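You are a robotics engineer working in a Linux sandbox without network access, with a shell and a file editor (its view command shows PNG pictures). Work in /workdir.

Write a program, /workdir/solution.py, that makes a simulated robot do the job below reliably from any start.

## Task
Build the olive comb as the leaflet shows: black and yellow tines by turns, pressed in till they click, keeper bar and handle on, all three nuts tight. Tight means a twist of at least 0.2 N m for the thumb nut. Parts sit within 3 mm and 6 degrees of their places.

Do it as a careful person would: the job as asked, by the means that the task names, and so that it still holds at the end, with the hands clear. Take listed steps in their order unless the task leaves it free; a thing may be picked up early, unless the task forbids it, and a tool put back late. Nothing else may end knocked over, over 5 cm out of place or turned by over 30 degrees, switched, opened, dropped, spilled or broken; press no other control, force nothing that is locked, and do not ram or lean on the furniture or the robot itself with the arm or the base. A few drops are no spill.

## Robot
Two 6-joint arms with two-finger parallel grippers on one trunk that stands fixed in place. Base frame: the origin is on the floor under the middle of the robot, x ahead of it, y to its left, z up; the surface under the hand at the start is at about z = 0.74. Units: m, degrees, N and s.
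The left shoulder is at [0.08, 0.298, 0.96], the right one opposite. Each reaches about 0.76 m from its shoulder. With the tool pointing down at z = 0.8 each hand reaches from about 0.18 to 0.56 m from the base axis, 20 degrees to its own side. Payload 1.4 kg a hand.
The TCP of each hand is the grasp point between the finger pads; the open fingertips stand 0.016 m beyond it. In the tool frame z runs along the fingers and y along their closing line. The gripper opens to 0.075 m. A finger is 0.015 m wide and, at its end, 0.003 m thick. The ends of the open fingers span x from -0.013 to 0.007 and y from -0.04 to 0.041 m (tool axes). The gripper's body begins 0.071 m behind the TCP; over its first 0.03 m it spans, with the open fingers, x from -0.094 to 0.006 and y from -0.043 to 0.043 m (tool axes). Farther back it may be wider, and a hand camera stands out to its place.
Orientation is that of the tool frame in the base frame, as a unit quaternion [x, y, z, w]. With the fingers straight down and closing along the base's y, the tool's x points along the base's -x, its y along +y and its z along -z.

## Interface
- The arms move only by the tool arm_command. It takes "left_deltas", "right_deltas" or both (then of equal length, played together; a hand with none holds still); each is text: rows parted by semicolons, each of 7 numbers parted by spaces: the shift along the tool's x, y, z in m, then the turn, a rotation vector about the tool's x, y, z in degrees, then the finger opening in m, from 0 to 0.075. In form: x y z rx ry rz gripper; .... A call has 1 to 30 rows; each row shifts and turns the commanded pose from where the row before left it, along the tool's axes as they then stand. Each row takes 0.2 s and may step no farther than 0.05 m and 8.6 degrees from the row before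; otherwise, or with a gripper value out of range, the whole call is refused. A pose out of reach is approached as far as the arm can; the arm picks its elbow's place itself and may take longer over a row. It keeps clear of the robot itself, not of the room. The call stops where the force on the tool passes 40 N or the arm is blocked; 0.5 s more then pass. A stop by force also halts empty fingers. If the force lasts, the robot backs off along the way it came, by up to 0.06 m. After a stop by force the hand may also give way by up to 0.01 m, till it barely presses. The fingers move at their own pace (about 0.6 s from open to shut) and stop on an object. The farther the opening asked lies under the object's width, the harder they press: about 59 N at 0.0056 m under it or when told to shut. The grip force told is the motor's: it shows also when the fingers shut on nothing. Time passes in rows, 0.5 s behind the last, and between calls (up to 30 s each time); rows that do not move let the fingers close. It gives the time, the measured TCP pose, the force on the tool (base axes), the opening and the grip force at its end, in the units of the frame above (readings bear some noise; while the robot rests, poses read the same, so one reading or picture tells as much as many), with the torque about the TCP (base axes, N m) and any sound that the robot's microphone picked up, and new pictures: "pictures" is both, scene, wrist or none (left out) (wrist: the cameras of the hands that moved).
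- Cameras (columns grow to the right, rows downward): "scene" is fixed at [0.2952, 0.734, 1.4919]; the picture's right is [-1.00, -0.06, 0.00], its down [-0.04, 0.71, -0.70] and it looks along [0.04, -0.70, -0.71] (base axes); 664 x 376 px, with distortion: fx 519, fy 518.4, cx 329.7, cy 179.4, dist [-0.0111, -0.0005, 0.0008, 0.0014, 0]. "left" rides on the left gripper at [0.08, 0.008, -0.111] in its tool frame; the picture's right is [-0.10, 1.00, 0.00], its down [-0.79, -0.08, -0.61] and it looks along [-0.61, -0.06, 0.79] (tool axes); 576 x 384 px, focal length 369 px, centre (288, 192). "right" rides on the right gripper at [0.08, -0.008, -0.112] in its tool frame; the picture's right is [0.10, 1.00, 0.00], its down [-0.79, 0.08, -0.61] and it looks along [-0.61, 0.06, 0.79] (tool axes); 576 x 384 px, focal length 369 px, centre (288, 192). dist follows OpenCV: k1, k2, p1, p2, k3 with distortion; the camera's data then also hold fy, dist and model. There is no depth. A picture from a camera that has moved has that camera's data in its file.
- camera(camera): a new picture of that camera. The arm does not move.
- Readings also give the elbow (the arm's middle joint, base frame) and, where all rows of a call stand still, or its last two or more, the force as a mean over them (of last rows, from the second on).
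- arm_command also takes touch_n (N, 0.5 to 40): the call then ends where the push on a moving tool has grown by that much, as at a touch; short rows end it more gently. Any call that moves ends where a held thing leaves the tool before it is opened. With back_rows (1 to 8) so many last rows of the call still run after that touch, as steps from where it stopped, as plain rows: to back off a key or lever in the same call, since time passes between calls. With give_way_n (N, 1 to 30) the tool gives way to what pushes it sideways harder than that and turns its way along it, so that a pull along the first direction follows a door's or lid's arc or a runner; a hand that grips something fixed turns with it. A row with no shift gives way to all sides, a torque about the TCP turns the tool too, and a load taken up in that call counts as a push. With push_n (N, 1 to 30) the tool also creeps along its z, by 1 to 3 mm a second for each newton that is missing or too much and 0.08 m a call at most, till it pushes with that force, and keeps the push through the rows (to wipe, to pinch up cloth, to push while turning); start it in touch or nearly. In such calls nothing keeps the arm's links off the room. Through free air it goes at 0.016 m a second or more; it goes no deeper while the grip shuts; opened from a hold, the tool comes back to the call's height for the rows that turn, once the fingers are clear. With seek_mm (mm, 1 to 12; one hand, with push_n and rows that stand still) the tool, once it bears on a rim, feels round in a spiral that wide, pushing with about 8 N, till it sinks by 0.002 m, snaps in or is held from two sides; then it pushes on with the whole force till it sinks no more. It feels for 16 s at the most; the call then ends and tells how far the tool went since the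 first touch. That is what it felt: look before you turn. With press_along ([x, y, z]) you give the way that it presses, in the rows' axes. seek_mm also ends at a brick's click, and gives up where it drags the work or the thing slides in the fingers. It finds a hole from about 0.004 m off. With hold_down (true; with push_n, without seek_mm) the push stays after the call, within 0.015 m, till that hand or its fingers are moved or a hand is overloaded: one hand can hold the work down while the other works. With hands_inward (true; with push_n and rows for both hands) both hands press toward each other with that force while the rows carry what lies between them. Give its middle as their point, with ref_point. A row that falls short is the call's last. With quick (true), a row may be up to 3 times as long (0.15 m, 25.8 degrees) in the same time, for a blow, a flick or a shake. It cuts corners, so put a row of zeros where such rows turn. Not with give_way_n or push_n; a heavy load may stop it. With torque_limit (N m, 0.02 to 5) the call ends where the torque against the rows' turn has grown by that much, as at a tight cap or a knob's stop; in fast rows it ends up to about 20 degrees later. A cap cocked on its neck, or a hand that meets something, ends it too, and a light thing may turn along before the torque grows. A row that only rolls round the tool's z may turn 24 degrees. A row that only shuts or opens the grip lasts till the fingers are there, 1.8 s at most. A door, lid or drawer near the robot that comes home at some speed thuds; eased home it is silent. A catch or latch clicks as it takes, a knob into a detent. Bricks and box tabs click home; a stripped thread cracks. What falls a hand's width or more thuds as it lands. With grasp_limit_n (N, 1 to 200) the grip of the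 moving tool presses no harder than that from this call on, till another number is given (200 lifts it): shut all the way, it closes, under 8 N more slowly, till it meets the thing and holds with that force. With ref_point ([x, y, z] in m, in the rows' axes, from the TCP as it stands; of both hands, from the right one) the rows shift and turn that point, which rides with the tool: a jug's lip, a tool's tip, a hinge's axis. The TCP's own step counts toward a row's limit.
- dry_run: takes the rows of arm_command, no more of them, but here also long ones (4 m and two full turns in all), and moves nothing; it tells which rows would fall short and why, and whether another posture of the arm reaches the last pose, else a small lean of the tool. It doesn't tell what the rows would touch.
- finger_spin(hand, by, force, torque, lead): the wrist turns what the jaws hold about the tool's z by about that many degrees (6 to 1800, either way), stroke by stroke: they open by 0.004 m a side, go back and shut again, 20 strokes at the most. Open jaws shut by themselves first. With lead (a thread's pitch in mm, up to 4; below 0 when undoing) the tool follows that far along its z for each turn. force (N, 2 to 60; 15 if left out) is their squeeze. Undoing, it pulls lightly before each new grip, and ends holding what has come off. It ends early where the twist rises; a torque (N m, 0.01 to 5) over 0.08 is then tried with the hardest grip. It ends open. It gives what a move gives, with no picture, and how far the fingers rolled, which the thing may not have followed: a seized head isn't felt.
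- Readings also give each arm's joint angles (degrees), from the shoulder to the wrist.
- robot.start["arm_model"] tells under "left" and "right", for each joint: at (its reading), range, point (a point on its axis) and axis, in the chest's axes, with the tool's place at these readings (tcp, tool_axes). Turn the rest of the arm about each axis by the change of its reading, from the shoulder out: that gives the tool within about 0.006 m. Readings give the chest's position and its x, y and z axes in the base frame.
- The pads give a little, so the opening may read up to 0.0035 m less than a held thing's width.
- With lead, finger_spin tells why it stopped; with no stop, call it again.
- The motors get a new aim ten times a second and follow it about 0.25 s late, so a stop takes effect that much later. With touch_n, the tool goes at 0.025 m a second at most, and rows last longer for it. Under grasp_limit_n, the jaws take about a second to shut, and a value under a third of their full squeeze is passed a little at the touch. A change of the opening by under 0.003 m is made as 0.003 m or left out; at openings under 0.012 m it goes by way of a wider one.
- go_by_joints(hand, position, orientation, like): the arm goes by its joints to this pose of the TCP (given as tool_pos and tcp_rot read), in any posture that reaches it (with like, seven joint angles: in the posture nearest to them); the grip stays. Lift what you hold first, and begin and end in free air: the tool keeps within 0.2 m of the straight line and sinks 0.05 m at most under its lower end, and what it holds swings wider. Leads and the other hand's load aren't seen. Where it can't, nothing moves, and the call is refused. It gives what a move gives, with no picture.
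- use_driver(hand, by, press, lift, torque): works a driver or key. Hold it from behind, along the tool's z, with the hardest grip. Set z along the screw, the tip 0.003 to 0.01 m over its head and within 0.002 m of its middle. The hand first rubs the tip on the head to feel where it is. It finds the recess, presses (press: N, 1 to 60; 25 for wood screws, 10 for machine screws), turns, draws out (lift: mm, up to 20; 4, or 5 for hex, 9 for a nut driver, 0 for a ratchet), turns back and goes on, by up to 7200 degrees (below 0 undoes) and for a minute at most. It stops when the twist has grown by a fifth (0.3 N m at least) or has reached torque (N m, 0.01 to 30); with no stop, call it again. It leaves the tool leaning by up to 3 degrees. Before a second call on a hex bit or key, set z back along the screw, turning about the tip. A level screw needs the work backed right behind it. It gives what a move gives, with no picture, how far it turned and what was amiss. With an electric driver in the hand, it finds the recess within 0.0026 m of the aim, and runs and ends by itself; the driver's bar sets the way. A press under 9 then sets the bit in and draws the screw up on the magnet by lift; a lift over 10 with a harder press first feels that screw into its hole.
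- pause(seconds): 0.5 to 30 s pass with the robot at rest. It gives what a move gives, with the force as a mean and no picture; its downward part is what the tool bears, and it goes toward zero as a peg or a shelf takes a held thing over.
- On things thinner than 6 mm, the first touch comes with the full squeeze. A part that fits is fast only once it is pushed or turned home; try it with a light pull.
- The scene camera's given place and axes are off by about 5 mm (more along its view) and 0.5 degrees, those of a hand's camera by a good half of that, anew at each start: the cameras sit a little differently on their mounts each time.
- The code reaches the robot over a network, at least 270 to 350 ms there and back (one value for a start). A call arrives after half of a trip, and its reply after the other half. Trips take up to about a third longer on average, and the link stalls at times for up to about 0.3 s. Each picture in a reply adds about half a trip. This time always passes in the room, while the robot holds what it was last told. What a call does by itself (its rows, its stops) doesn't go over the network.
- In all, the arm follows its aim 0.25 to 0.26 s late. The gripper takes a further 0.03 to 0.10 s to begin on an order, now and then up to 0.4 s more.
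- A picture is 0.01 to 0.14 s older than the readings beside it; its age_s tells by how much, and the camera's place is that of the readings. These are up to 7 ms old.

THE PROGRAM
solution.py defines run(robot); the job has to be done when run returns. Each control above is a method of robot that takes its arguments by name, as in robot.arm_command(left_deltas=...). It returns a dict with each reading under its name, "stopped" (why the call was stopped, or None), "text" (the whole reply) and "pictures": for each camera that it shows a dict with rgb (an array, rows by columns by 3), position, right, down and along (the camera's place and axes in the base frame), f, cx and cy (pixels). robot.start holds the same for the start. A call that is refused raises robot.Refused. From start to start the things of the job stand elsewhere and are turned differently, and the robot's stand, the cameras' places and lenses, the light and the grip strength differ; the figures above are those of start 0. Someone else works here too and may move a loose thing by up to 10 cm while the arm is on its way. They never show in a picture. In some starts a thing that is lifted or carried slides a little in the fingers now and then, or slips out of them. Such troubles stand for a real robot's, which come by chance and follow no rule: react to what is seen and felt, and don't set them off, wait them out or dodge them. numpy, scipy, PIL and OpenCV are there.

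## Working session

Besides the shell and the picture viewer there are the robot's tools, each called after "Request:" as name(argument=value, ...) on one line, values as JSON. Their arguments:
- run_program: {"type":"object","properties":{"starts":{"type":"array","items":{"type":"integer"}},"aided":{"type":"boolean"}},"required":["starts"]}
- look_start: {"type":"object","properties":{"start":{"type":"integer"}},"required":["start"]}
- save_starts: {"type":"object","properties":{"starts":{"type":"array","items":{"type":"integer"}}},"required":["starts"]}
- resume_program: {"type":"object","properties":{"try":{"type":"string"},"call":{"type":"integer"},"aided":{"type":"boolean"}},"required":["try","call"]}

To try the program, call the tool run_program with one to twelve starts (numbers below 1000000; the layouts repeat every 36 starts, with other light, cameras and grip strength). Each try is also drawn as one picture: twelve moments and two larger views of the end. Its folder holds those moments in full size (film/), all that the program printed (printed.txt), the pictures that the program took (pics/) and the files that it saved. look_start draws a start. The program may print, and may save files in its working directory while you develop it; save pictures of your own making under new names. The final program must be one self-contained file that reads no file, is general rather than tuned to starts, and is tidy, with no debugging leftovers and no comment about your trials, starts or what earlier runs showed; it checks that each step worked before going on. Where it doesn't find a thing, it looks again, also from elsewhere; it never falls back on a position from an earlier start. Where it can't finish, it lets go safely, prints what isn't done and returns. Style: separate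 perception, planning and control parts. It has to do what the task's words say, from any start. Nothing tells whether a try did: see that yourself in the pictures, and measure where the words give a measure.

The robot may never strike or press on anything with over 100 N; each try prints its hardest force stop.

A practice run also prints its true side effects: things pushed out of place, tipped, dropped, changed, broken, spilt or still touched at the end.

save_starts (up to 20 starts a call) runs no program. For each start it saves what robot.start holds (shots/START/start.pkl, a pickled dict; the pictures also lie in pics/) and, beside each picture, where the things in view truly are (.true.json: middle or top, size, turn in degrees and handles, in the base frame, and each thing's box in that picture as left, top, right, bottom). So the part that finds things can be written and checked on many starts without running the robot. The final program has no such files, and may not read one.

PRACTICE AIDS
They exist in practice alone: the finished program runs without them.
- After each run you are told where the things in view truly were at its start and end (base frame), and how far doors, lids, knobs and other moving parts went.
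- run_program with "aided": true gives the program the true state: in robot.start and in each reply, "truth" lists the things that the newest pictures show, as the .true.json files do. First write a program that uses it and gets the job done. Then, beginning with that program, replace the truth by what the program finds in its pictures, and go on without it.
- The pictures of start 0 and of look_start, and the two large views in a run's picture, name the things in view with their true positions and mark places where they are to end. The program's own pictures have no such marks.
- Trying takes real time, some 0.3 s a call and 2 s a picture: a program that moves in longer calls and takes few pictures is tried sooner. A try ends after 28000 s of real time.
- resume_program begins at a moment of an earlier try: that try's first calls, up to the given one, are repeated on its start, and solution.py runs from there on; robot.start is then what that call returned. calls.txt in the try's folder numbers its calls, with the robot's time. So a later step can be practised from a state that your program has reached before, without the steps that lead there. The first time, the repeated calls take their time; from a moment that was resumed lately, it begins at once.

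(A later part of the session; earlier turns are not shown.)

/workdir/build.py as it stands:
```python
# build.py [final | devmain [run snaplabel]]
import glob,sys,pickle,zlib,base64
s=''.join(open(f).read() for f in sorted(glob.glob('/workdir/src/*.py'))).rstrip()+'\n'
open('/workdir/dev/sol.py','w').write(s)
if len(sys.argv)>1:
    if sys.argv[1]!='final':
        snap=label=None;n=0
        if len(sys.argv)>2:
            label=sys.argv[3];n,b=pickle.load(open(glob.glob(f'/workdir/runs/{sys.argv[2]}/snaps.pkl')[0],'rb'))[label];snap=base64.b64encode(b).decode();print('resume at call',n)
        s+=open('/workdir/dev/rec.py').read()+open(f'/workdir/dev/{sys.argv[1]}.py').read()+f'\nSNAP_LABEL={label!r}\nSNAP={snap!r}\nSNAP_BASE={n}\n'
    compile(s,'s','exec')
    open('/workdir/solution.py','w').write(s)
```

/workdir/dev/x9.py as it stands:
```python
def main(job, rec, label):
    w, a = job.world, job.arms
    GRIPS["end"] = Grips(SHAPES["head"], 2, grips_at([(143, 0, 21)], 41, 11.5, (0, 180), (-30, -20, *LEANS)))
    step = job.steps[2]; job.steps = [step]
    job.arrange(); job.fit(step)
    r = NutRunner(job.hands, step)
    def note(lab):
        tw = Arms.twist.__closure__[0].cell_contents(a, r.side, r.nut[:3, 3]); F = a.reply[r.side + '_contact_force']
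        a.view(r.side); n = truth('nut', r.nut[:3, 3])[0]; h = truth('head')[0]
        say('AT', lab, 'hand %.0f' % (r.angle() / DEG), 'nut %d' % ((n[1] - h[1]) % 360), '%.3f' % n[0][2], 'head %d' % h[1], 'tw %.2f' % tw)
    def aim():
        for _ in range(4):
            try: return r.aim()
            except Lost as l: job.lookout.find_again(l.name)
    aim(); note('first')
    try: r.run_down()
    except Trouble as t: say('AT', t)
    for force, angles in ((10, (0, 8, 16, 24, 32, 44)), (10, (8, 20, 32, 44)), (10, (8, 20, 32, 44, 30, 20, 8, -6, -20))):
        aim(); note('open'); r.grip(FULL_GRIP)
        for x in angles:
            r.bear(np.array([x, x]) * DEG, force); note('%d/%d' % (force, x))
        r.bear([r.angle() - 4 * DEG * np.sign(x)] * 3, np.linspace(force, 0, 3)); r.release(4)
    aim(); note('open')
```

```bash
cd /workdir && cat src/e_grips.py
```

```text
# =============================================================================================
# Planning: grips
# =============================================================================================

TAKING, LEAVING = 16 * MM, 9 * MM       # how much wider than a thing the fingers open


@dataclass(frozen=True)
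class Step:
    """A part and its seat in the head's frame."""
    name: str
    seat: np.ndarray
    rise: float         # how far above the seat it begins to engage
    enough: float       # nearer to the seat than this, it has found its way


class Grips:
    """The ways to hold a thing: tool poses in its frame, for each grip and each turn about its z
    that leaves the thing alike."""

    def __init__(self, shape, turns, grips):
        grips = [(tool, width, *rest) for tool, width, *rest in grips
                 if room(hand_shape(round((width + LEAVING) / MM)), tool, shape.cloud) > 2 * MM]
        self.turns = np.array([turn(z=2 * np.pi * i / turns) for i in range(turns)])
        tools, self.widths, self.costs, self.for_fitting = map(np.array, zip(*grips))
        self.tools = self.turns @ tools[:, None]


def grips_at(points, width, depth, headings, leans, best_lean=0, cost=0.0, for_fitting=True):
    """Grips whose pads meet the thing beside a point, `depth` beyond the TCP (mm, degrees).

    Those that lean much serve only to fetch a thing from afar, and not to fit it.
    """
    return [(shift(*np.array(point) * MM) @ leaning(heading * DEG, lean * DEG)
             @ shift(z=-depth * MM), width * MM, cost + ((lean - best_lean) / 40)**2,
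             for_fitting and lean - best_lean < 25)
            for point, heading, lean in grid(points, headings, leans)]


def tine_grips(height):
    """Grips for a tine that stands, and for one that has fallen."""
    fallen = [(0, 0, 32)]
    return (grips_at([(0, 0, height)], 9.4, 3, [0], (6, 14, 22, 30, 38, 46), 22)
            + grips_at(fallen, 9.4, 14.5, [0], (56, 125, 138), 90, 2)
            + grips_at(fallen, 9.4, 12.5, [0], (70, 90, 110), 90, 2)
            + grips_at(fallen, 9.4, 14.5, [0], (-42, -55), -60, 3)
            + grips_at(fallen, 9.4, 12.5, [0], (-70, -90), -90, 2))


LEANS = (-10, 0, 10, 20, 30, 40, 48)
BLOCKS = [(143, 0, 21), (-143, 0, 21)]
GRIPS = {name: Grips(SHAPES[name], turns, grips) for name, turns, grips in [
    ("head", 1, grips_at([(0, -73, 10)], 32, 10.5, (90, -90), LEANS)
     + grips_at([(0, -80, 12.5)], 32, 13, [90], [53], cost=1)
     + grips_at(BLOCKS, 25, 10.5, (0, 180), LEANS, cost=6)
     + grips_at(BLOCKS, 31, 10.5, (90, -90), LEANS, cost=2)
     + grips_at([(0, 0, 18.5)], 18.2, 11.5, (0, 180), (-10, 0, 10, 20, 30))),
    ("bar", 2, grips_at([(0, 0, 6.5)], 24, 11.5, [0], (-6, 0, 6, 12))
     + grips_at([(0, 0, 6.5)], 24, 14, [0], (24, 36, 46))
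     + grips_at([(-60, 0, 6.5), (60, 0, 6.5)], 24, 11.5, [0], (-10, 0, 10), 0, 4, False)
     + grips_at([(-120, 0, 6.5), (120, 0, 6.5)], 24, 11.5, [0], (-10, 0, 10), 0, 8, False)),
    ("handle", 1, grips_at([(0, 22, 13)], 26, 7, [90], (-10, 0, 10))
     + grips_at([(0, 22, 13)], 26, 7, [-90], (10, 20, 30), 15)
     + grips_at([(0, 22, 13), (0, -5, 13)], 26, 7, (90, -90), (-30, -20, *LEANS), 0, 0, False)),
    *[(name, 24, grips_at([(0, 0, 11.5)], 27, 9.5, [0], LEANS, 10)
       + grips_at([(0, 0, 12.5)], 27, 13, [0], [53], 10)) for name in NUTS],
    *[(name, 24, tine_grips(40 if colour == YELLOW else 56)) for name, colour in TINES.items()]]}
GRIPS["end"] = Grips(SHAPES["head"], 2,
                     grips_at([(143, 0, 33)], 41, 11.5, (0, 180), (-30, -20, *LEANS)))


def crowding(name, place, points, wider):
    """What the nearness of points and table costs each way to hold a thing: [grip, turn]."""
    grips = GRIPS[name]
    points = points[length(points - place[:3, 3]) < 0.35]
    clear = np.zeros(grips.tools.shape[:2])
    for grip, tools in enumerate(place @ grips.tools):
        hand = hand_shape(round(grips.widths[grip] / MM), round(wider / MM))
        over_table = apply(tools, hand.corners)[..., 2].min(1) > TABLE_Z
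        for index in np.flatnonzero(over_table & (abs(tools[:, 2, 1]) < 0.3)):
            clear[grip, index] = room(hand, tools[index], points)
    return np.where(clear > 2 * MM, 3 * ramp(clear, 10 * MM, 0)**2, np.inf)


def hold_costs(world, name, places, crowded, reserve, rise=0.0):
    """What it costs to hold a thing at these places and above them: [place, side, grip, turn]."""
    grips = GRIPS[name]
    costs = np.full((len(places), len(SIDES), *crowded.shape), np.inf, np.float32)
    free = np.isfinite(crowded) & (grips.for_fitting[:, None] | (rise == 0))
    tools = places[:, None] @ grips.tools[free]
    own = (crowded + grips.costs[:, None] / 2)[free]
    for index, side in enumerate(SIDES):
        costs[:, index, free] = own + np.max([effort(world, side, shift(z=z) @ tools, reserve)
                                              for z in {0.0, rise}], 0)
    return costs


def costs_at(world, name, place, wider, rise=0.0, reserve=SCANT):
    """What it costs to hold a thing at one place among the other things: [side, grip, turn]."""
    crowded = crowding(name, place, obstacles(moved(world, name, place), [name]), wider)
    return hold_costs(world, name, place[None], crowded, reserve, rise)[0]


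def taking_costs(world, name, reserve=SCANT):
    """What it costs to take a thing from where it is."""
    rise = LIFT * (world.parent[name] == "rack")
    return costs_at(world, name, world.pose(name), TAKING, rise, reserve)


def cheapest(costs):
    """The index of the least cost, or None if all are infinite."""
    return np.unravel_index(costs.argmin(), costs.shape) if np.isfinite(costs).any() else None


def plan_grip(world, name, target, rise=0.0):
    """The (side, grip, turn) with which to take a thing that is to go to a target, or None."""
    leaving = costs_at(world, name, target, LEAVING, rise).min(-1, keepdims=True)
    return cheapest(taking_costs(world, name) + leaving)


def can_take(world, name, reserve=SCANT):
    return bool(cheapest(taking_costs(world, name, reserve)))


STROKES = {8: 0.0, 6: 0.7, 4: 2.0}      # a stroke's length in turns of a nut's grips, and its cost
TURNING_HAND = np.array([point for point in grid(*[range(-120, 121, 15)] * 2, range(15, 240, 15))
                         if np.hypot(*point[:2]) <= min(30 + point[2], 120)]) * MM


def stroke_costs(holding):
    """From the costs of holding a nut, those of turning it clockwise: [..., stroke]."""
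    holding = holding + 25 * (1 + GRIPS[NUTS[0]].tools[..., 2, 2])    # a leaning hand feels less
    return np.stack([cost + np.max([np.roll(holding, i, -1) for i in range(count + 1)], 0)
                     for count, cost in STROKES.items()], -1)


def steadying_costs(world, seat, places, reserve, without=()):
    """What it costs the other hand to steady an end of the head at these places, while a nut is
    turned on a seat: [place, side that turns, grip, end]. Each hand keeps to its own side."""
    head = world.pose("head")
    points = np.vstack([obstacles(world, without), apply(head @ seat, TURNING_HAND)])
    costs = hold_costs(world, "end", places, crowding("end", head, points, 0), reserve)
    leftward = places[:, 1, :3] @ unit((GRIPS["end"].tools[0] - seat)[:, :3, 3]).T
    return np.where(np.stack([leftward, -leftward], 1)[:, :, None] > 0.35, costs, np.inf)[:, ::-1]


def plan_stroke(world, step):
    """The side, first hold and angle of a stroke that turns a nut, and where on the head the other
    hand has to be; or None."""
    head = world.pose("head")
    steadying = steadying_costs(world, step.seat, head[None], SCANT)[0]
    choice = cheapest(stroke_costs(costs_at(world, step.name, head @ step.seat, LEAVING)
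                                   + steadying.min((1, 2), keepdims=True)))
    if choice is None:
        return None
    side, grip, first, stroke = choice
    return (SIDES[side], GRIPS[step.name].tools[grip, first], list(STROKES)[stroke] * 15 * DEG,
            GRIPS["end"].tools[cheapest(steadying[side])])


# =============================================================================================
# Planning: places on the table
# =============================================================================================

FINGER_ROOM = 25 * MM
SETTING_DOWN = 7 * MM           # by which the head may miss its place


def moved(world, name, place, parent=None):
    """The world as it will be with a thing in another place."""
    then = world.fork()
    then.put(name, place, parent=parent)
    return then


def foreseen(world, station, steps):
    """The world as it will be with the head at a station and these steps done."""
    then = moved(world, "head", station)
    for step in steps:
        then.put(step.name, step.seat, parent="head")
    return then


def footprint(name, place=np.eye(4)):
    return thinned(apply(place, SHAPES[name].cloud) * [1, 1, 0], 12 * MM)


def outline(world, name):
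    """The footprint of a thing with all that is on it, in its frame."""
    return np.vstack([footprint(part, world.relative(part, name))
                      for part in world.family(name) if part in (name, "handle")])


def gaps(world, names, places, points):
    """How far, seen from above, points keep from these things at each of their places."""
    under = [footprint(name, world.pose(name)) for name in names if name in world.place]
    tree = cKDTree(np.vstack(under + [np.zeros((1, 3))])[:, :2])
    return tree.query(apply(places, points)[..., :2], distance_upper_bound=0.08)[0].min(-1)


def overhang(world, places, points):
    """How far points reach beyond what is known to be table, at each of their places."""
    spots = apply(places, points)[..., :2]
    return np.maximum(world.table[0] - spots, spots - world.table[1]).max((-1, -2))


def table_places(world, name, spacing, yaws):
    """Places all over the table at which a thing would be well supported."""
    xs, ys = (np.arange(low, high, spacing) for low, high in zip(*world.table))
    places = on_table(*np.transpose(grid(xs, ys, yaws))) @ LYING[name]
    return places[overhang(world, places, 0.9 * footprint(name)) < 0]


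def station_costs(world, places, steps, reserve):
    """The places at which the head could stand for these steps, and what each of them costs."""
    here = world.pose("head")
    later = foreseen(world, here, steps)

    def elsewhere():
        return (places != here).any((1, 2))

    costs = (4.0 * elsewhere() + 3 * length(places[:, :2, 3] - here[:2, 3])
             + 0.5 * abs(wrap(yaw_of(places) - yaw_of(here))))
    points = outline(later, "head")
    if later.parent["handle"] == "head":
        costs[overhang(world, places, apply(HANDLE_SEAT, np.array([[0, 20 * MM, 0]]))) > 0] = np.inf
    for name, least, enough in (("rack", 12 * MM, 40 * MM), ("leaflet", 20 * MM, 70 * MM)):
        gap = gaps(world, [name], places, points)
        costs += np.where(gap > least, 2 * ramp(gap, enough, least), np.inf)
    places, costs = places[np.isfinite(costs)], costs[np.isfinite(costs)]
    costs += 3 * ramp(overhang(world, places, np.zeros((1, 3))), -70 * MM, -15 * MM)**2
    for name in world.loose_parts():
        in_the_way = gaps(world, [name], places, points) < FINGER_ROOM
        costs[in_the_way] += 1.5 if can_take(world, name) else np.inf

    def reserves():
        return reserve + SETTING_DOWN * elsewhere()[:, None]

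    def off_head(then):
        return set(SHAPES) - set(then.family("head"))

    def holding(name, seat, then, rise):
        crowded = crowding(name, here @ seat, obstacles(then, off_head(then) | {name}), LEAVING)
        return hold_costs(world, name, places @ seat, crowded, reserves(), rise)

    def steadying(step):
        return steadying_costs(later, step.seat, places, reserves(), off_head(later)).min((2, 3)) / 4

    costs += sum(steadying(step).min(1) for step in steps if step.name in NUTS)
    for index in sorted(range(len(steps)), key=lambda i: GRIPS[steps[i].name].tools.size):
        step = steps[index]
        best = np.argsort(costs)[:min(np.isfinite(costs).sum(),
                                      2000000 // GRIPS[step.name].tools.size)]
        places, costs = places[best], costs[best]
        then = foreseen(world, here, steps[:index])
        held = holding(step.name, step.seat, then, step.rise)
        if step.name in NUTS:
            held = stroke_costs(held).min(-1) + steadying(step)[..., None, None]
        if world.parent[step.name] == "rack":
            held = (held + taking_costs(world, step.name, reserve).min(-1, keepdims=True)) / 3
        costs = costs + held.min((1, 2, 3))
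    moving = (holding("head", np.eye(4), world, 0.0) + taking_costs(world, "head")).min((1, 2, 3))
    costs = costs + elsewhere() * np.minimum(moving / 2, 6)
    return places[np.isfinite(costs)], costs[np.isfinite(costs)]


def stations(world, steps):
    """Places for the head, each with the first steps that it is good for; the best come first."""
    places = np.concatenate([world.pose("head")[None],
                             table_places(world, "head", 20 * MM, np.arange(0, 360, 10) * DEG)])
    breaks = [i for i, step in enumerate(steps) if step.name in ("bar", "handle") and i > 0]
    counts = sorted({len(steps), *breaks}, reverse=True)
    for reserve, count in dict.fromkeys(grid((AMPLE, SCANT), counts) + grid((AMPLE, SCANT), [1])):
        good, costs = station_costs(world, places, steps[:count], reserve)
        for index in np.argsort(costs)[[i for i in (0, 1, 3, 8, 20, 50) if i < len(costs)]]:
            yield good[index], steps[:count]


def halts(world, then, name, onward):
    """Free places to which a thing can go now, and from which it can go on later.

    `then` is the later world, and `onward` what each side and grip will cost at the far end.
    """
    yaws = [0] if name in NUTS else np.arange(0, 360, 20) * DEG
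    places = table_places(world, name, 25 * MM, yaws)
    others = set(SHAPES) - set(world.family(name))
    points = SHAPES[name].cloud[::5] if name in TINES else outline(world, name)
    gap = np.min([gaps(state, others, places, points) for state in (world, then)], 0)
    places, gap = places[gap > FINGER_ROOM], gap[gap > FINGER_ROOM]
    alone = crowding(name, on_table(0, 0, 0) @ LYING[name], np.zeros((1, 3)), TAKING)
    there = hold_costs(world, name, places, alone, AMPLE).min(-1)
    taken = taking_costs(world, name).min(-1)
    costs = ((there + taken).min((1, 2)) + (there + onward).min((1, 2))
             + 2 * ramp(gap, 80 * MM, 0) + length(places[:, :3, 3] - world.pose(name)[:3, 3]))
    for _ in range(12):
        if not np.isfinite(costs).any():
            break
        place = places[costs.argmin()]
        costs[length(places[:, :3, 3] - place[:3, 3]) < 40 * MM] += 1
        later = costs_at(then, name, place, TAKING).min(-1) + onward
        if cheapest(later) and plan_grip(world, name, place):
            yield place


def touches(name, way):
    """The ways to slide a thing: where to touch, from under its middle, the hold and the opening.

    The fingertips go behind it. A nut may lie too far off for that, but is light enough to go
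    along under the flat of a finger. A hand on its side can lean more, and so it reaches farther.
    """
    if name in NUTS:
        return [(shift(z=SHAPES[name].corners[:, 2].max()),
                 leaning(0, 76 * DEG) @ turn(z=roll * np.pi / 2)
                 @ shift(2 * MM, roll * (OPEN / 2 + 4 * MM), -8 * MM), OPEN) for roll in (1, -1)]
    return [(shift(*(-way * behind * MM), 7 * MM),
             leaning(0, lean * DEG) @ turn(z=roll * np.pi / 2) @ shift(z=-16 * MM),
             0 if roll else 40 * MM)
            for lean, roll in grid((0, 20, -20), [0]) + grid((30, 40, 48), (1, -1))
            for behind in (26, 36, 48, 60, 72)]


def plan_slide(world, name, reserve=SCANT):
    """The side, hold, opening and shift that slide a thing to where it can be gripped, or None."""
    place, others = world.pose(name), set(SHAPES) - {name}
    side, around = nearer_side(place[:3, 3]), obstacles(world, [name])
    way = unit(np.array([0.45, ARM_BASE[side][1, 3]]) - place[:2, 3])
    far = next((far for far in np.arange(20, 150, 25) * MM
                if can_take(moved(world, name, shift(*(way * far)) @ place), name, reserve)), None)
    if far is None:
        return None
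    slide = shift(*(way * (far + 20 * MM)))
    passed = between(place, slide @ place, np.linspace(0.3, 1, 6))
    if gaps(world, others, passed, footprint(name)).min() < 8 * MM:
        return None
    for aside, (touch, hold, opening) in grid((0, 12, -12, 25, -25), touches(name, way)):
        tool = shift(*place[:3, 3]) @ touch @ turn(z=bearing(side, place[:3, 3]) + aside * DEG) @ hold
        tools, hand = between(tool, slide @ tool, (0, 0.5, 1)), hand_shape(round(opening / MM))
        if (in_reach(world, side, tools, reserve).all()
                and all(room(hand, tool, around) > 8 * MM for tool in tools)
                and (name in NUTS or room(hand, tool, obstacles(world, others)) > 5 * MM)):
            return side, inverse(place) @ tool, opening, slide
    return None


def plan_clearing(world, name):
    """The (thing, place) move that lets a hand get at a thing behind it, or None."""
    def gets_at(then):
        return can_take(then, name) or plan_slide(then, name)

    for other in [*world.loose_parts(), "head"]:
        if other != name and gets_at(moved(world, other, np.eye(4))):
            for place in halts(world, world, other, 0.0):
                if gets_at(moved(world, other, place)):
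                    return other, place
    return None


def plan_arrangement(world, steps):
    """The (thing, place) moves that bring the first steps within reach, and how many of them."""
    for station, served in stations(world, steps):
        moves = moves_for(world.fork(), station, served)
        if moves is not None:
            return moves, len(served)
    raise Trouble(f"the {steps[0].name} cannot be brought to its place")


def fitting_costs(world, step):
    """What it costs each side and grip to fit a part; with an ample reserve, if any of them can."""
    for reserve in (AMPLE, SCANT):
        costs = costs_at(world, step.name, world.pose("head") @ step.seat, LEAVING, step.rise, reserve)
        if cheapest(costs) and step.name not in TINES:      # a tine cannot change hands
            break
    return costs.min(-1)


def moves_for(world, station, steps):
    """The moves that take the head to a station and have the parts at hand there, or None."""
    moves, names = [], [step.name for step in steps]
    for name in dict.fromkeys([names[0], *world.loose_parts()]):
        index = names.index(name) if name in names else len(names)
        then, onward = foreseen(world, station, steps[:index]), 0.0
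        if name in names:
            onward = fitting_costs(then, steps[index])
            if not cheapest(onward) or (name in NUTS and not plan_stroke(then, steps[index])):
                return None
        if world.parent[name] == "head":
            continue
        clear = gaps(then, then.family("head"), world.pose(name), SHAPES[name].cloud) > 15 * MM
        at_hand = {reserve: clear and (name not in names or cheapest(
            taking_costs(then, name, reserve).min(-1) + onward)) for reserve in (SCANT, AMPLE)}
        if at_hand[SCANT if name in TINES else AMPLE]:
            continue
        halt = next(halts(world, then, name, onward), None)
        if halt is not None:
            moves.append((name, halt))
            world.put(name, halt)
        elif not at_hand[SCANT]:
            return None
    if (station == world.pose("head")).all():
        return moves
    if not plan_grip(world, "head", station):
        onward = costs_at(world, "head", station, LEAVING).min(-1)
        moves.append(("head", next(halts(world, world, "head", onward), None)))
        if moves[-1][1] is None:
            return None
    return moves + [("head", station)]


def leaflet_steps(world):
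    """The parts in the leaflet's order. Of like parts, the one nearest the head comes first."""
    def nearest_first(names):
        return sorted(names, key=lambda name: length(world.relative(name, "head")[:3, 3]))

    def onto(name, stud):
        return Step(name, shift(stud.x, stud.y, stud.seat), stud.top - stud.seat, 10 * MM)

    steps = [Step(name, shift(x, 0, SOCKET_TOP), TINE_PEG, 6.5 * MM)
             for colour, sockets in ((YELLOW, SOCKET_X[1::2]), (BLACK, SOCKET_X[::2]))
             for name, x in zip(nearest_first(t for t in TINES if TINES[t] == colour), sockets)]
    nuts = nearest_first(NUTS)
    bar = Step("bar", BAR_SEAT, SOCKET_TOP + TINE_HEIGHT[BLACK] - BAR_SEAT[2, 3], 9 * MM)
    handle = Step("handle", HANDLE_SEAT, HANDLE_STUD.top - 7 * MM, 5.5 * MM)
    return [*steps, bar, *map(onto, nuts, BAR_STUDS), handle, onto(nuts[-1], HANDLE_STUD)]
```

```bash
cd /workdir && cat src/d_planning.py; cat dev/mksnap.py; grep -v "^\[.*\]    " runs/023_start38/out.txt | sed -n 1,200p | grep -n "SNAP\|> " | head -50
```

```text
# =============================================================================================
# Planning: reach, room and paths
# =============================================================================================

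OPEN = 75 * MM
TRAVEL_Z = TABLE_Z + 130 * MM   # only the leaflet stands higher
LIFT = 20 * MM                  # a way between things begins and ends straight up by this much
PLINTH = np.array([0.182, 0.43, 0.867])     # the upper front corners of what the arms stand on
BULK = np.array([[-17, 0, -9], [-38, 0, -73], [80, 0, -115]]) * MM      # fingers, body, camera
OFF_PLINTH = np.array([44, 73, 23]) * MM
OFF_SHOULDER = np.array([150, 150, 110]) * MM
SCANT, AMPLE = 4 * MM, 26 * MM  # reserves of reach; a stretched arm strays from its readings
DETOURS = np.array(sorted(grid(range(-120, 121, 3), range(-30, 31, 2)),
                          key=lambda detour: np.hypot(detour[0], 8 * detour[1]))) * [MM, DEG]


def bearing(side, point):
    """The heading from an arm's base to a point."""
    return np.arctan2(point[1] - ARM_BASE[side][1, 3], point[0] - ARM_BASE[side][0, 3])


def nearer_side(point):
    return min(SIDES, key=lambda side: length(point[:2] - ARM_BASE[side][:2, 3]))


def body_room(side, joints):
    """How much nearer to the robot's own body the hand may come in these postures."""
    spots = apply(ARM_BASE[side] @ link_frames(joints)[-1], BULK)
    return np.minimum(length((abs(spots) - PLINTH).clip(0)) - OFF_PLINTH,
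                      length(spots[..., :2] - ARM_BASE[side][:2, 3]) - OFF_SHOULDER).min(-1)


def effort(world, side, tools, reserve):
    """How awkward tool poses are for an arm; infinite within a reserve of its limits."""
    joints, spare = map(np.array, world.joints_for(side, tools))
    near = (spare > 0) & (tools[..., 0, 3] < 0.42)
    spare[near] = np.minimum(spare[near], 2 * body_room(side, joints[near]))
    to_stops = np.minimum(joints - JOINT_LOW, JOINT_HIGH - joints).min(-1)
    possible = (spare > reserve) & (to_stops / DEG > np.minimum(reserve / MM, 6))
    cost = (5 * ramp(spare, 45 * MM, 0)**2 + 0.3 * (joints[..., 4] / (30 * DEG))**2
            + 0.2 * (joints[..., 5] / (60 * DEG))**2)
    for mishap in world.mishaps:
        cost = cost + 3 * np.exp(-(((tools - mishap) * [1.5, 1.5, 1.5, 25])**2).sum((-1, -2)))
    return np.where(possible, cost, np.inf)


def in_reach(world, side, tools, reserve):
    return np.isfinite(effort(world, side, tools, reserve))


def obstacles(world, without=()):
    """Points on all the things but these."""
    return np.vstack([apply(world.pose(name), SHAPES[name].cloud) for name in world.things()
                      if name not in without] + [np.zeros((1, 3))])


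def room(shape, frame, points, enough=15 * MM):
    """How far a shape at this pose keeps from these points, up to what is enough."""
    local = apply(inverse(frame), points)
    near = (local > shape.corners.min(0) - enough) & (local < shape.corners.max(0) + enough)
    return shape.distance(local[near.all(1)]).min(initial=enough)


def is_clear(world, side, tools, margin=12 * MM):
    """Whether a hand and its load keep away from all other things at all these tool poses."""
    bodies = [(world.shape(name), world.relative(name, side)) for name in world.family(side)]
    points = obstacles(world, world.family(side))
    return all(room(shape, tool @ place, points, margin) >= margin
               for tool in tools for shape, place in bodies)


def raised(world, side, tool, height):
    """The tool pose lifted till hand and load are above a height, and drawn in or tilted by as
    little as brings it within reach."""
    bulk = np.vstack([apply(world.relative(name, side), world.shape(name).corners)
                      for name in world.family(side)])
    height = max(height, apply(tool, bulk)[:, 2].min())
    inward = unit((ARM_BASE[side] - tool)[:3, 3] * [1, 1, 0])
    for drawn, tilt in (DETOURS[:1].T, DETOURS.T):
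        tools = np.tile(tool, (len(drawn), 1, 1))
        tilts = Rotation.from_rotvec(np.outer(tilt, np.cross(inward, [0, 0, 1])))
        tools[:, :3, :3] = tilts.as_matrix() @ tool[:3, :3]
        tools[:, :3, 3] += np.outer(drawn, inward)
        tools[:, 2, 3] = height - (tools[:, 2, :3] @ bulk.T).min(1)
        possible = in_reach(world, side, tools, 0.8 * SCANT)
        if possible.any():
            break
    return tools[possible.argmax()]


def straight_path(world, side, start, goal):
    """The joint readings along a straight way, without those at its start."""
    way = max(length(goal[:3, 3] - start[:3, 3]),
              0.15 * length(rotation_vector(inverse(start) @ goal)))
    shares = np.linspace(0, 1, int(way / (4 * MM)) + 2)[1:]
    return world.joints_for(side, between(start, goal, shares))[0]


def travel_path(world, side, goal, least):
    """The joint readings along three legs: up, across at the lowest clear height, and down."""
    def climb(tool, height):
        top = raised(world, side, tool, height)[2, 3] - tool[2, 3]
        top = max(top, 0 if is_clear(world, side, [tool]) else LIFT)
        return [raised(world, side, shift(z=z) @ tool, 0) for z in np.linspace(0, top, 8)]

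    for height in np.arange(least, TRAVEL_Z + 70 * MM, 20 * MM):
        up, down = climb(world.pose(side), height), climb(goal, height)[::-1]
        ends = world.joints_for(side, np.array([up[-1], down[0]]))[0]
        count = int(abs(ends[1] - ends[0]).max() / (3 * DEG)) + 3
        across = [raised(world, side, world.arm_frames(side, joints)[-1], height)
                  for joints in np.linspace(*ends, count)]
        if is_clear(world, side, across, np.interp(count, [5, 12], [12 * MM, 24 * MM])):
            break
    return [world.joints_for(side, np.array(leg))[0].clip(JOINT_LOW, JOINT_HIGH)
            for leg in (up[1:], across, [*down[:-1], goal])]


def paced(path, stride):
    """Postures along a path, at most a stride of the tool apart, easing in and out."""
    tools = np.array([link_frames(joints)[-1] for joints in path])
    steps = inverse(tools[:-1]) @ tools[1:]
    passed = np.r_[0, np.cumsum(np.maximum(length(steps[:, :3, 3]),
                                           0.3 * length(rotation_vector(steps))) + 1e-9)]
    for count in itertools.count(1):
        rank = np.arange(count)
        strides = stride * np.minimum(1, np.minimum(0.3 * (rank + 1), 0.1 * (count - rank)**1.5))
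        if strides.sum() >= passed[-1]:
            marks = np.cumsum(strides) * passed[-1] / strides.sum()
            return np.transpose([np.interp(marks, passed, column) for column in path.T])


def viewpoint(world, side, point, distance, roll=0.0):
    """A tool pose from which the hand's camera sees a point past the fingers, or None."""
    for farther, lean in itertools.product((0, 0.05, 0.1, 0.16, 0.24), (0, 12, -12, 24, 36, -24)):
        sight = CAMERA_MOUNT[side] @ shift(*(unit(np.array([0, -0.3, 1])) * (distance + farther)))
        tool = (shift(*point) @ leaning(bearing(side, point) + roll, lean * DEG)
                @ shift(*-sight[:3, 3]))
        if (tool[2, 3] > TRAVEL_Z + 20 * MM and in_reach(world, side, tool, 36 * MM)
                and is_clear(world, side, [tool], 30 * MM)):
            return raised(world, side, tool, TRAVEL_Z)
    return None


def stand_off(world, side, tool, back, aside=0.0):
    """A clear tool pose short of this one, from which the camera sees where the tool will go."""
    towards_base = np.sign((ARM_BASE[side][:3, 3] - tool[:3, 3]) @ tool[:3, 1])
    for distance in np.arange(back, 0.2, 15 * MM):
        off = raised(world, side, tool @ shift(y=aside * towards_base, z=-distance), 0)
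        if is_clear(world, side, [off]):
            break
    return off


def parking(side):
    outward = np.sign(ARM_BASE[side][1, 3])
    return shift(0.2, outward * 0.5, 1.0) @ leaning(outward * 55 * DEG, 0)
import sys; sys.path.insert(0,'dev')
from rp import *
import types
m=sys.modules['solx']=types.ModuleType('solx')
for c in (Lead,Step): c.__module__='solx'; setattr(m,c.__name__,c)
R=Run(sys.argv[1]); i=int(sys.argv[2]); f=R.d+'/snaps.pkl'; S_=pickle.load(open(f,'rb'))
n,b=max((v for k,v in S_.items() if v[0]<=i and not k.startswith('at')),key=lambda v:v[0]); w,a,j,h=loads(zlib.decompress(b))
a['aim']=R.L[i][2]['aim_before']
for s in SIDES:
    k=max(k for k in range(i+1) if f'{s}_deltas' in R.L[k][1]); a['opening'][s]=float(R.L[k][1][f'{s}_deltas'].split()[-1])
S_[f'at{i}']=(i,zlib.compress(pickle.dumps((R.world(i).__dict__,a,j,h)),1)); pickle.dump(S_,open(f,'wb')); print([s.name for s in j['steps']])
1:[0 0] > survey {'stopped': None, 'text': 'tim
2:[7 13] > find head (v v) right
6:[17 37] > find nut 1 (v v v) right
8:[19 42] > find nut 2 (v v v) right
10:[21 46] > find nut 3 (v v v) right
12:[23 50] > find handle (v v v) right
14:[25 56] > find bar (v v v) right
16:[30 70] > find rack (v v) left
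22:[41 104] SNAP surveyed
24:[41 104] SNAP bar
27:[41 104] > move nut 3 (0.440 -0.700 0)
28:[41 104] > review right [ 0.44 -0.7   0.74]
34:[43 121] > take nut 3 (1 6 22)
37:[51 137] > set_down (0.440 -0.700 0)
38:[53 144] > let_go None (0.440 -0.700 0)
39:[54 145] > find_again nut 3 right
41:[56 150] > move head (0.430 -0.175 130)
42:[56 150] > review right [ 0.43 -0.17  0.74]
48:[58 155] > take head (1 66 0)
51:[66 170] > set_down (0.430 -0.175 130)
52:[68 177] > let_go None (0.430 -0.175 130)
53:[69 178] > find_again head right
55:[71 184] > take bar (1 1 1)
59:[78 200] > insert head (0.000 0.000 0) 0.0840 0.0090
66:[98 241] > let_go head (0.000 0.000 0)
67:[99 242] > sits right bar
71:[101 247] SNAP nut 2
73:[101 247] > take nut 2 (1 4 0)
76:[108 263] > insert head (0.143 0.000 0) 0.0130 0.0100
81:[115 277] > let_go head (0.143 0.000 0)
82:[116 279] > run_down
91:[216 555] > wring
93:[221 568] > twist left [ 0.36 -0.06  0.78]
96:[223 571] > wring
100:[237 610] > twist left [ 0.36 -0.06  0.78]
103:[239 613] > wring
105:[248 632] > twist left [ 0.36 -0.06  0.78]
108:[250 635] > sits left nut 2
112:[253 645] SNAP nut 1
115:[253 645] > take nut 1 (1 3 22)
118:[260 672] > insert head (-0.143 0.000 0) 0.0130 0.0100
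123:[269 688] > let_go head (-0.143 0.000 0)
124:[270 690] > run_down
133:[373 973] > wring
135:[378 985] > twist right [ 0.54 -0.27  0.78]
138:[380 988] > wring
140:[386 1003] > twist right [ 0.54 -0.27  0.78]
143:[388 1006] > wring
145:[394 1021] > twist right [ 0.54 -0.28  0.78]
148:[396 1024] > sits right nut 1
```

```bash
cd /workdir && export OMP_NUM_THREADS=1 && sed -i 's/job.steps\[2\]/job.steps[12]/' dev/x9.py && python build.py x9 023_start38 at71
```

```text
resume at call 71
```

Request:
resume_program(try="023_start38", call=71, aided=true)

```text
start 38: the program ran to its end; ended at 596 s after 190 calls; force stops 0; side effects: none; picture: runs/027_start38/film.png
truly, at the start (base frame, m): comb head middle [0.483, -0.196, 0.767], turned -165.0 degrees; keeper bar middle [0.329, -0.482, 0.746], turned -82.0 degrees; comb handle middle [0.478, -0.445, 0.753], turned 27.0 degrees; long tine middle [0.576, 0.188, 0.794], turned -103.0 degrees; long tine middle [0.568, 0.153, 0.794], turned -103.0 degrees; long tine middle [0.56, 0.118, 0.794], turned -103.0 degrees; long tine middle [0.552, 0.082, 0.794], turned -103.0 degrees; long tine middle [0.544, 0.047, 0.794], turned -103.0 degrees; long tine middle [0.536, 0.012, 0.794], turned -103.0 degrees; short tine middle [0.525, 0.181, 0.783], turned -103.0 degrees; short tine middle [0.517, 0.146, 0.783], turned -103.0 degrees; short tine middle [0.509, 0.111, 0.783], turned -103.0 degrees; short tine middle [0.501, 0.076, 0.783], turned -103.0 degrees; short tine middle [0.493, 0.041, 0.783], turned -103.0 degrees; thumb nut middle [0.624, -0.399, 0.748], turned 77.0 degrees; tine board middle [0.532, 0.105, 0.748], turned -103.0 degrees
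truly, at the end (base frame, m): comb head middle [0.468, -0.15, 0.767], turned 128.0 degrees; keeper bar middle [0.329, -0.482, 0.746], turned -82.0 degrees; comb handle middle [0.478, -0.445, 0.753], turned 27.0 degrees; long tine middle [0.576, 0.188, 0.794], turned -103.0 degrees; long tine middle [0.568, 0.153, 0.794], turned -103.0 degrees; long tine middle [0.56, 0.118, 0.794], turned -103.0 degrees; long tine middle [0.552, 0.082, 0.794], turned -103.0 degrees; long tine middle [0.544, 0.047, 0.794], turned -103.0 degrees; long tine middle [0.536, 0.012, 0.794], turned -103.0 degrees; short tine middle [0.525, 0.181, 0.783], turned -103.0 degrees; short tine middle [0.517, 0.146, 0.783], turned -103.0 degrees; short tine middle [0.509, 0.111, 0.783], turned -103.0 degrees; short tine middle [0.501, 0.076, 0.783], turned -103.0 degrees; short tine middle [0.493, 0.041, 0.783], turned -103.0 degrees; thumb nut middle [0.353, -0.058, 0.789], turned 168.0 degrees; thumb nut middle [0.501, -0.61, 0.748], turned 87.0 degrees
```

```bash
cd /workdir && grep "AT\|TEXT\|TROUBLE\|Trace" runs/027*/out.txt
```

```text
[26 248] AT first hand -0 nut 348 0.795 head 130 tw -0.02
[115 498]   TEXT stopped in row 3 (left hand): the torque grew by the amount asked; the commanded pose is now the measured one 
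[125 513] AT open hand 0 nut 1 0.789 head 127 tw -0.02
[128 516] AT 10/0 hand 0 nut 1 0.789 head 127 tw -0.04
[130 518] AT 10/8 hand 6 nut 356 0.789 head 126 tw 0.23
[132 520] AT 10/16 hand 14 nut 349 0.789 head 126 tw 0.29
[134 522] AT 10/24 hand 20 nut 348 0.789 head 125 tw 0.64
[136 524] AT 10/32 hand 28 nut 348 0.789 head 124 tw 0.63
[138 526] AT 10/44 hand 41 nut 348 0.789 head 124 tw 0.43
[144 537] AT open hand 0 nut 348 0.789 head 128 tw 0.00
[147 540] AT 10/8 hand 5 nut 348 0.789 head 125 tw 0.54
[149 542] AT 10/20 hand 17 nut 348 0.789 head 125 tw 0.54
[151 544] AT 10/32 hand 28 nut 347 0.789 head 125 tw 0.58
[153 546] AT 10/44 hand 41 nut 347 0.789 head 125 tw 0.45
[164 564] AT open hand 0 nut 350 0.789 head 126 tw -0.01
[167 568] AT 10/8 hand 5 nut 348 0.789 head 125 tw 0.55
[169 570] AT 10/20 hand 17 nut 348 0.789 head 125 tw 0.53
[171 572] AT 10/32 hand 28 nut 348 0.789 head 123 tw 0.61
[173 574] AT 10/44 hand 41 nut 348 0.789 head 123 tw 0.40
[175 576] AT 10/30 hand 31 nut 353 0.789 head 127 tw -0.31
[177 578] AT 10/20 hand 21 nut 3 0.789 head 127 tw -0.24
[179 580] AT 10/8 hand 8 nut 16 0.789 head 127 tw -0.12
[181 582] AT 10/-6 hand -6 nut 31 0.789 head 127 tw -0.10
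[183 584] AT 10/-20 hand -20 nut 45 0.789 head 127 tw -0.13
[190 596] AT open hand 0 nut 40 0.789 head 128 tw 0.01
```

```bash
cd /workdir && export OMP_NUM_THREADS=1 && cat dev/wr.py && python dev/wr.py 023 && grep -n -i -B1 -A6 "stud" src/b_shapes.py | head -90
```

```text
import sys; sys.path.insert(0,'dev')
from rp import *
import re
for d in sorted(glob.glob(f'/workdir/runs/{sys.argv[1]}*')):
    R=Run(os.path.basename(d)); nut=sys.argv[2] if len(sys.argv)>2 else None
    def state(ids):
        for i in ids:
            T=R.L[i][2].get('truth') or []; w=R.world(i); H=[t for t in T if t['name']=='comb head']
            if not H: continue
            H=H[0]; F=on_table(*H['centre'][:2],H['yaw']*DEG)@shift(y=.035); p=(F@w.place[nut])[:3,3]
            N=[t for t in T if 'nut' in t['name'] and length(t['centre'][:2]-p[:2])<.015]
            return H['yaw'],N[0]['yaw']-H['yaw'] if N else np.nan,p,w
    for l in open(d+'/out.txt'):
        if 'SNAP nut' in l: nut=l.strip()[-5:]
        if '> twist' in l:
            i=int(l[1:].split()[0]); s=l.split()[4]; o=OTHER[s]
            a=state([k for k in R.P if 0<k<i][::-1]); b=state([k for k in R.P if k>i])
            if not b: continue
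            r0,r1=R.L[i-1][2],R.L[i][2]
            rot=(Rotation.from_quat(r1[s+'_tcp_rot'])*Rotation.from_quat(r0[s+'_tcp_rot']).inv()).as_rotvec()[2]/DEG
            w=a[3]; R.read(w,i); tw=(r1[s+'_ft_torque']+np.cross(w.pose(s)[:3,3]-w.pose(nut)[:3,3],r1[s+'_contact_force']))[2]
            lean=np.arccos(-w.pose(s)[2,2])/DEG
            print(re.sub(' +',' ',f"{d.split('start')[1]} {nut} x{w.place[nut][0,3]/MM:.0f} {i} {s[0]}{lean:.0f} hand {rot:.0f} head {wrap(b[0]-a[0],360):.0f} nut {wrap(b[1]-a[1],360):.0f} tw {tw:.2f} raw {r1[s+'_ft_torque'][2]} mv {((b[2]-a[2])[:2]/MM).round()} F {np.round(r1[s+'_contact_force'])} gap {r0[s+'_finger_gap']/MM:.1f} {r1[s+'_finger_gap']/MM:.1f} g {r1[s+'_gripper_force']:.0f} oth {((np.array(r1[o+'_tool_pos'])-r0[o+'_tool_pos'])[:2]/MM).round()}"))
38 nut 2 x143 221 l0 hand -43 head 2 nut -41 tw 0.27 raw 0.26 mv [1. 2.] F [-2. 1. 9.] gap 25.9 25.9 g 52 oth [-0. 0.]
38 nut 2 x143 237 l0 hand -42 head 0 nut -39 tw 0.36 raw 0.36 mv [0. 1.] F [ 2. -3. 8.] gap 25.8 25.8 g 52 oth [-2. -0.]
38 nut 2 x143 248 l1 hand -42 head 0 nut -29 tw 0.39 raw 0.39 mv [-2. 1.] F [ 3. -3. 8.] gap 25.9 25.8 g 52 oth [-3. -0.]
38 nut 1 x-143 378 r10 hand -41 head 1 nut -23 tw 0.47 raw 0.47 mv [-1. -2.] F [ 0. -2. 9.] gap 26.2 25.8 g 52 oth [1. 0.]
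38 nut 1 x-143 386 r10 hand -42 head 0 nut -10 tw 0.51 raw 0.5 mv [ 1. -1.] F [ 2. -0. 9.] gap 25.9 26.2 g 52 oth [1. 1.]
38 nut 1 x-143 394 r10 hand -42 head -1 nut 0 tw 0.51 raw 0.51 mv [-2. -1.] F [-0. -1. 8.] gap 25.9 26.2 g 51 oth [1. 1.]
38 nut 3 x-0 545 r2 hand -40 head -5 nut nan tw 0.59 raw 0.59 mv [-6. -5.] F [-3. -2. 8.] gap 25.8 26.0 g 52 oth [4. 5.]
38 nut 3 x-0 566 r2 hand -41 head -7 nut nan tw 0.58 raw 0.56 mv [-7. -5.] F [4. 0. 8.] gap 25.9 26.0 g 52 oth [6. 5.]
38 nut 3 x-0 585 r0 hand -42 head -2 nut nan tw 0.31 raw 0.31 mv [-2. 0.] F [-0. -0. 8.] gap 25.8 26.0 g 52 oth [4. 4.]
38 nut 3 x-0 592 r1 hand -43 head 0 nut nan tw 0.36 raw 0.36 mv [0. 0.] F [2. 1. 8.] gap 25.9 26.0 g 52 oth [0. 0.]
44 nut 3 x143 255 r10 hand -42 head 1 nut -28 tw 0.43 raw 0.43 mv [ 1. -0.] F [-4. -2. 8.] gap 25.8 25.8 g 54 oth [2. 1.]
44 nut 3 x143 262 r10 hand -41 head -2 nut -7 tw 0.58 raw 0.58 mv [-4. -3.] F [-3. -2. 8.] gap 25.8 25.8 g 54 oth [1. 1.]
44 nut 3 x143 270 r9 hand -41 head 0 nut -2 tw 0.59 raw 0.59 mv [-1. -0.] F [-1. -1. 7.] gap 25.8 25.8 g 54 oth [2. 1.]
44 nut 2 x-143 395 l1 hand -42 head 1 nut -29 tw 0.52 raw 0.51 mv [-1. -0.] F [-3. 2. 8.] gap 26.1 26.1 g 54 oth [-6. -2.]
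44 nut 2 x-143 402 l1 hand -41 head 0 nut -1 tw 0.57 raw 0.57 mv [-1. 0.] F [-0. 0. 10.] gap 26.1 26.1 g 53 oth [-4. -1.]
44 nut 2 x-143 412 l1 hand -40 head 1 nut -2 tw 0.59 raw 0.59 mv [-3. 0.] F [ 2. -2. 9.] gap 26.1 26.1 g 54 oth [-5. -1.]
54 nut 2 x143 332 l10 hand -43 head 3 nut -42 tw 0.35 raw 0.34 mv [-1. 1.] F [-6. 3. 9.] gap 25.8 25.8 g 54 oth [-1. 0.]
54 nut 2 x143 349 l10 hand -42 head 0 nut -38 tw 0.39 raw 0.38 mv [-1. -0.] F [ 2. -3. 9.] gap 26.2 26.2 g 54 oth [-2. 1.]
54 nut 2 x143 357 l10 hand -42 head -1 nut -27 tw 0.53 raw 0.53 mv [2. 2.] F [ 2. -2. 8.] gap 26.2 25.8 g 54 oth [-4. 1.]
54 nut 3 x-143 475 r2 hand -40 head -1 nut -27 tw 0.55 raw 0.55 mv [-6. -1.] F [-1. 0. 10.] gap 25.8 26.2 g 54 oth [ 3. -1.]
54 nut 3 x-143 482 r2 hand -41 head 0 nut -1 tw 0.59 raw 0.58 mv [-6. -1.] F [ 4. -1. 8.] gap 26.2 25.8 g 54 oth [ 1. -0.]
54 nut 3 x-143 490 r2 hand -41 head -2 nut -1 tw 0.52 raw 0.52 mv [-6. -0.] F [ 4. -0. 10.] gap 26.2 25.8 g 54 oth [ 1. -0.]
54 nut 1 x-0 683 r1 hand -40 head -4 nut nan tw 0.55 raw 0.56 mv [-2. 2.] F [ 5. -0. 8.] gap 25.8 25.8 g 54 oth [6. 4.]
54 nut 1 x-0 705 r0 hand -43 head -3 nut nan tw 0.23 raw 0.24 mv [-2. 1.] F [4. 0. 7.] gap 25.8 25.8 g 54 oth [5. 3.]
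54 nut 1 x-0 712 r1 hand -43 head -3 nut nan tw 0.25 raw 0.25 mv [-4. 1.] F [ 0. -0. 7.] gap 25.8 26.2 g 54 oth [3. 2.]
54 nut 1 x-0 721 r0 hand -42 head 1 nut nan tw 0.33 raw 0.33 mv [-1. -2.] F [-3. -0. 7.] gap 25.8 25.8 g 54 oth [1. 0.]
77 nut 1 x143 211 l0 hand -43 head 3 nut -43 tw 0.24 raw 0.24 mv [-4. -0.] F [-1. 0. 8.] gap 25.8 25.8 g 59 oth [-1. -0.]
77 nut 1 x143 221 l1 hand -42 head 0 nut -38 tw 0.39 raw 0.39 mv [-1. 1.] F [-1. 0. 8.] gap 25.8 25.8 g 59 oth [-1. -0.]
77 nut 1 x143 228 l1 hand -41 head 0 nut -26 tw 0.46 raw 0.46 mv [-1. -1.] F [-1. -0. 10.] gap 25.9 25.8 g 59 oth [-1. 0.]
77 nut 2 x-143 349 r2 hand -40 head -2 nut -31 tw 0.65 raw 0.66 mv [-7. -2.] F [-1. 2. 8.] gap 25.8 26.0 g 59 oth [ 7. -3.]
77 nut 2 x-143 357 r3 hand -40 head -2 nut -1 tw 0.64 raw 0.66 mv [-10. -1.] F [-2. 1. 7.] gap 26.2 25.9 g 59 oth [ 5. -3.]
77 nut 2 x-143 364 r1 hand -41 head 1 nut -2 tw 0.48 raw 0.48 mv [ 0. -2.] F [-1. -0. 8.] gap 25.8 25.9 g 59 oth [ 1. -1.]
90 nut 2 x143 291 l0 hand -41 head -1 nut -37 tw 0.64 raw 0.65 mv [4. 1.] F [ 3. -4. 6.] gap 26.6 26.2 g 54 oth [-11. 1.]
90 nut 2 x143 303 l0 hand -39 head -1 nut -23 tw 0.89 raw 0.91 mv [1. 1.] F [ 3. -2. 7.] gap 26.2 26.2 g 54 oth [-15. 1.]
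90 nut 2 x143 314 l1 hand -41 head -1 nut -12 tw 0.61 raw 0.59 mv [ 4. -2.] F [-2. 2. 6.] gap 26.2 26.2 g 54 oth [-17. 1.]
90 nut 3 x-143 441 r2 hand -40 head 0 nut -33 tw 0.66 raw 0.67 mv [-8. -1.] F [ 1. 0. 10.] gap 26.2 25.9 g 54 oth [ 5. -1.]
90 nut 3 x-143 449 r1 hand -37 head -2 nut -32 tw 1.09 raw 1.08 mv [-3. 1.] F [-4. 0. 9.] gap 26.6 26.2 g 54 oth [10. 1.]
90 nut 3 x-143 459 r2 hand -37 head -3 nut -2 tw 1.12 raw 1.13 mv [-11. -2.] F [-1. 1. 9.] gap 26.2 26.2 g 54 oth [10. -2.]
23-@dataclass(frozen=True)
24:class Stud:
25:    """A stud in the head's frame: its place, its top and the face that its nut bears on."""
26-    x: float
27-    y: float
28-    top: float
29-    seat: float
30-
31-
32:BAR_STUDS = (Stud(143 * MM, 0, 53 * MM, 40 * MM), Stud(-143 * MM, 0, 53 * MM, 40 * MM))
33:HANDLE_STUD = Stud(0, -62 * MM, 31.5 * MM, 19 * MM)
34-
35-
36-class Solid:
37-    """A convex body between two polygons that have as many corners."""
38-
39-    def __init__(self, low, high, look):
--
185-                  Loop(rectangle(s * 11, s * 16, -85.8, -19, 16), CREASE)]
186:    for stud in (*BAR_STUDS, HANDLE_STUD):
187:        solids.append(cone(stud.x / MM, stud.y / MM, 7, stud.top / MM, 3, 3))
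188-    for x in SOCKET_X / MM:
189-        solids.append(cone(x, 0, 11, 24, 9.1, 9.1, ORANGE))
190-        loops += [Loop(circle(x, 0, 24, 9.1), CREASE), Loop(circle(x, 0, 22.4, 4.1), DARK)]
191-    along = np.linspace(-150, 150, 11)
192-    inside = grid(along, (-9, 9), [8]) + grid((-11, 11), (-30, -45, -60, -76), [7])
193-    around = (grid(along, [36], [8]) + grid((-150, -110, -70, 70, 110, 150), [-36], [8])
--
214-def bar_shape():
215:    holes = [(x, 6) for x in SOCKET_X / MM] + [(stud.x / MM, 3.7) for stud in BAR_STUDS]
216-    loops = [Loop(rectangle(-160, 160, -12, 12, 12), BRIGHT)]
217-    loops += [Loop(circle(x, 0, 12, radius), DARK) for x, radius in holes]
218-    inside = (grid((-154, -132, -116, 116, 132, 154), (-5, 5), [12])
219-              + grid(range(-90, 91, 20), (-7, 7), [12]))
220-    around = grid(np.linspace(-150, 150, 9), (-28, 28), [8]) + grid((-172, 172), (-6, 0, 6), [10])
221-    return Shape([box(-160, 160, -12, 12, 0, 12)], loops,
```

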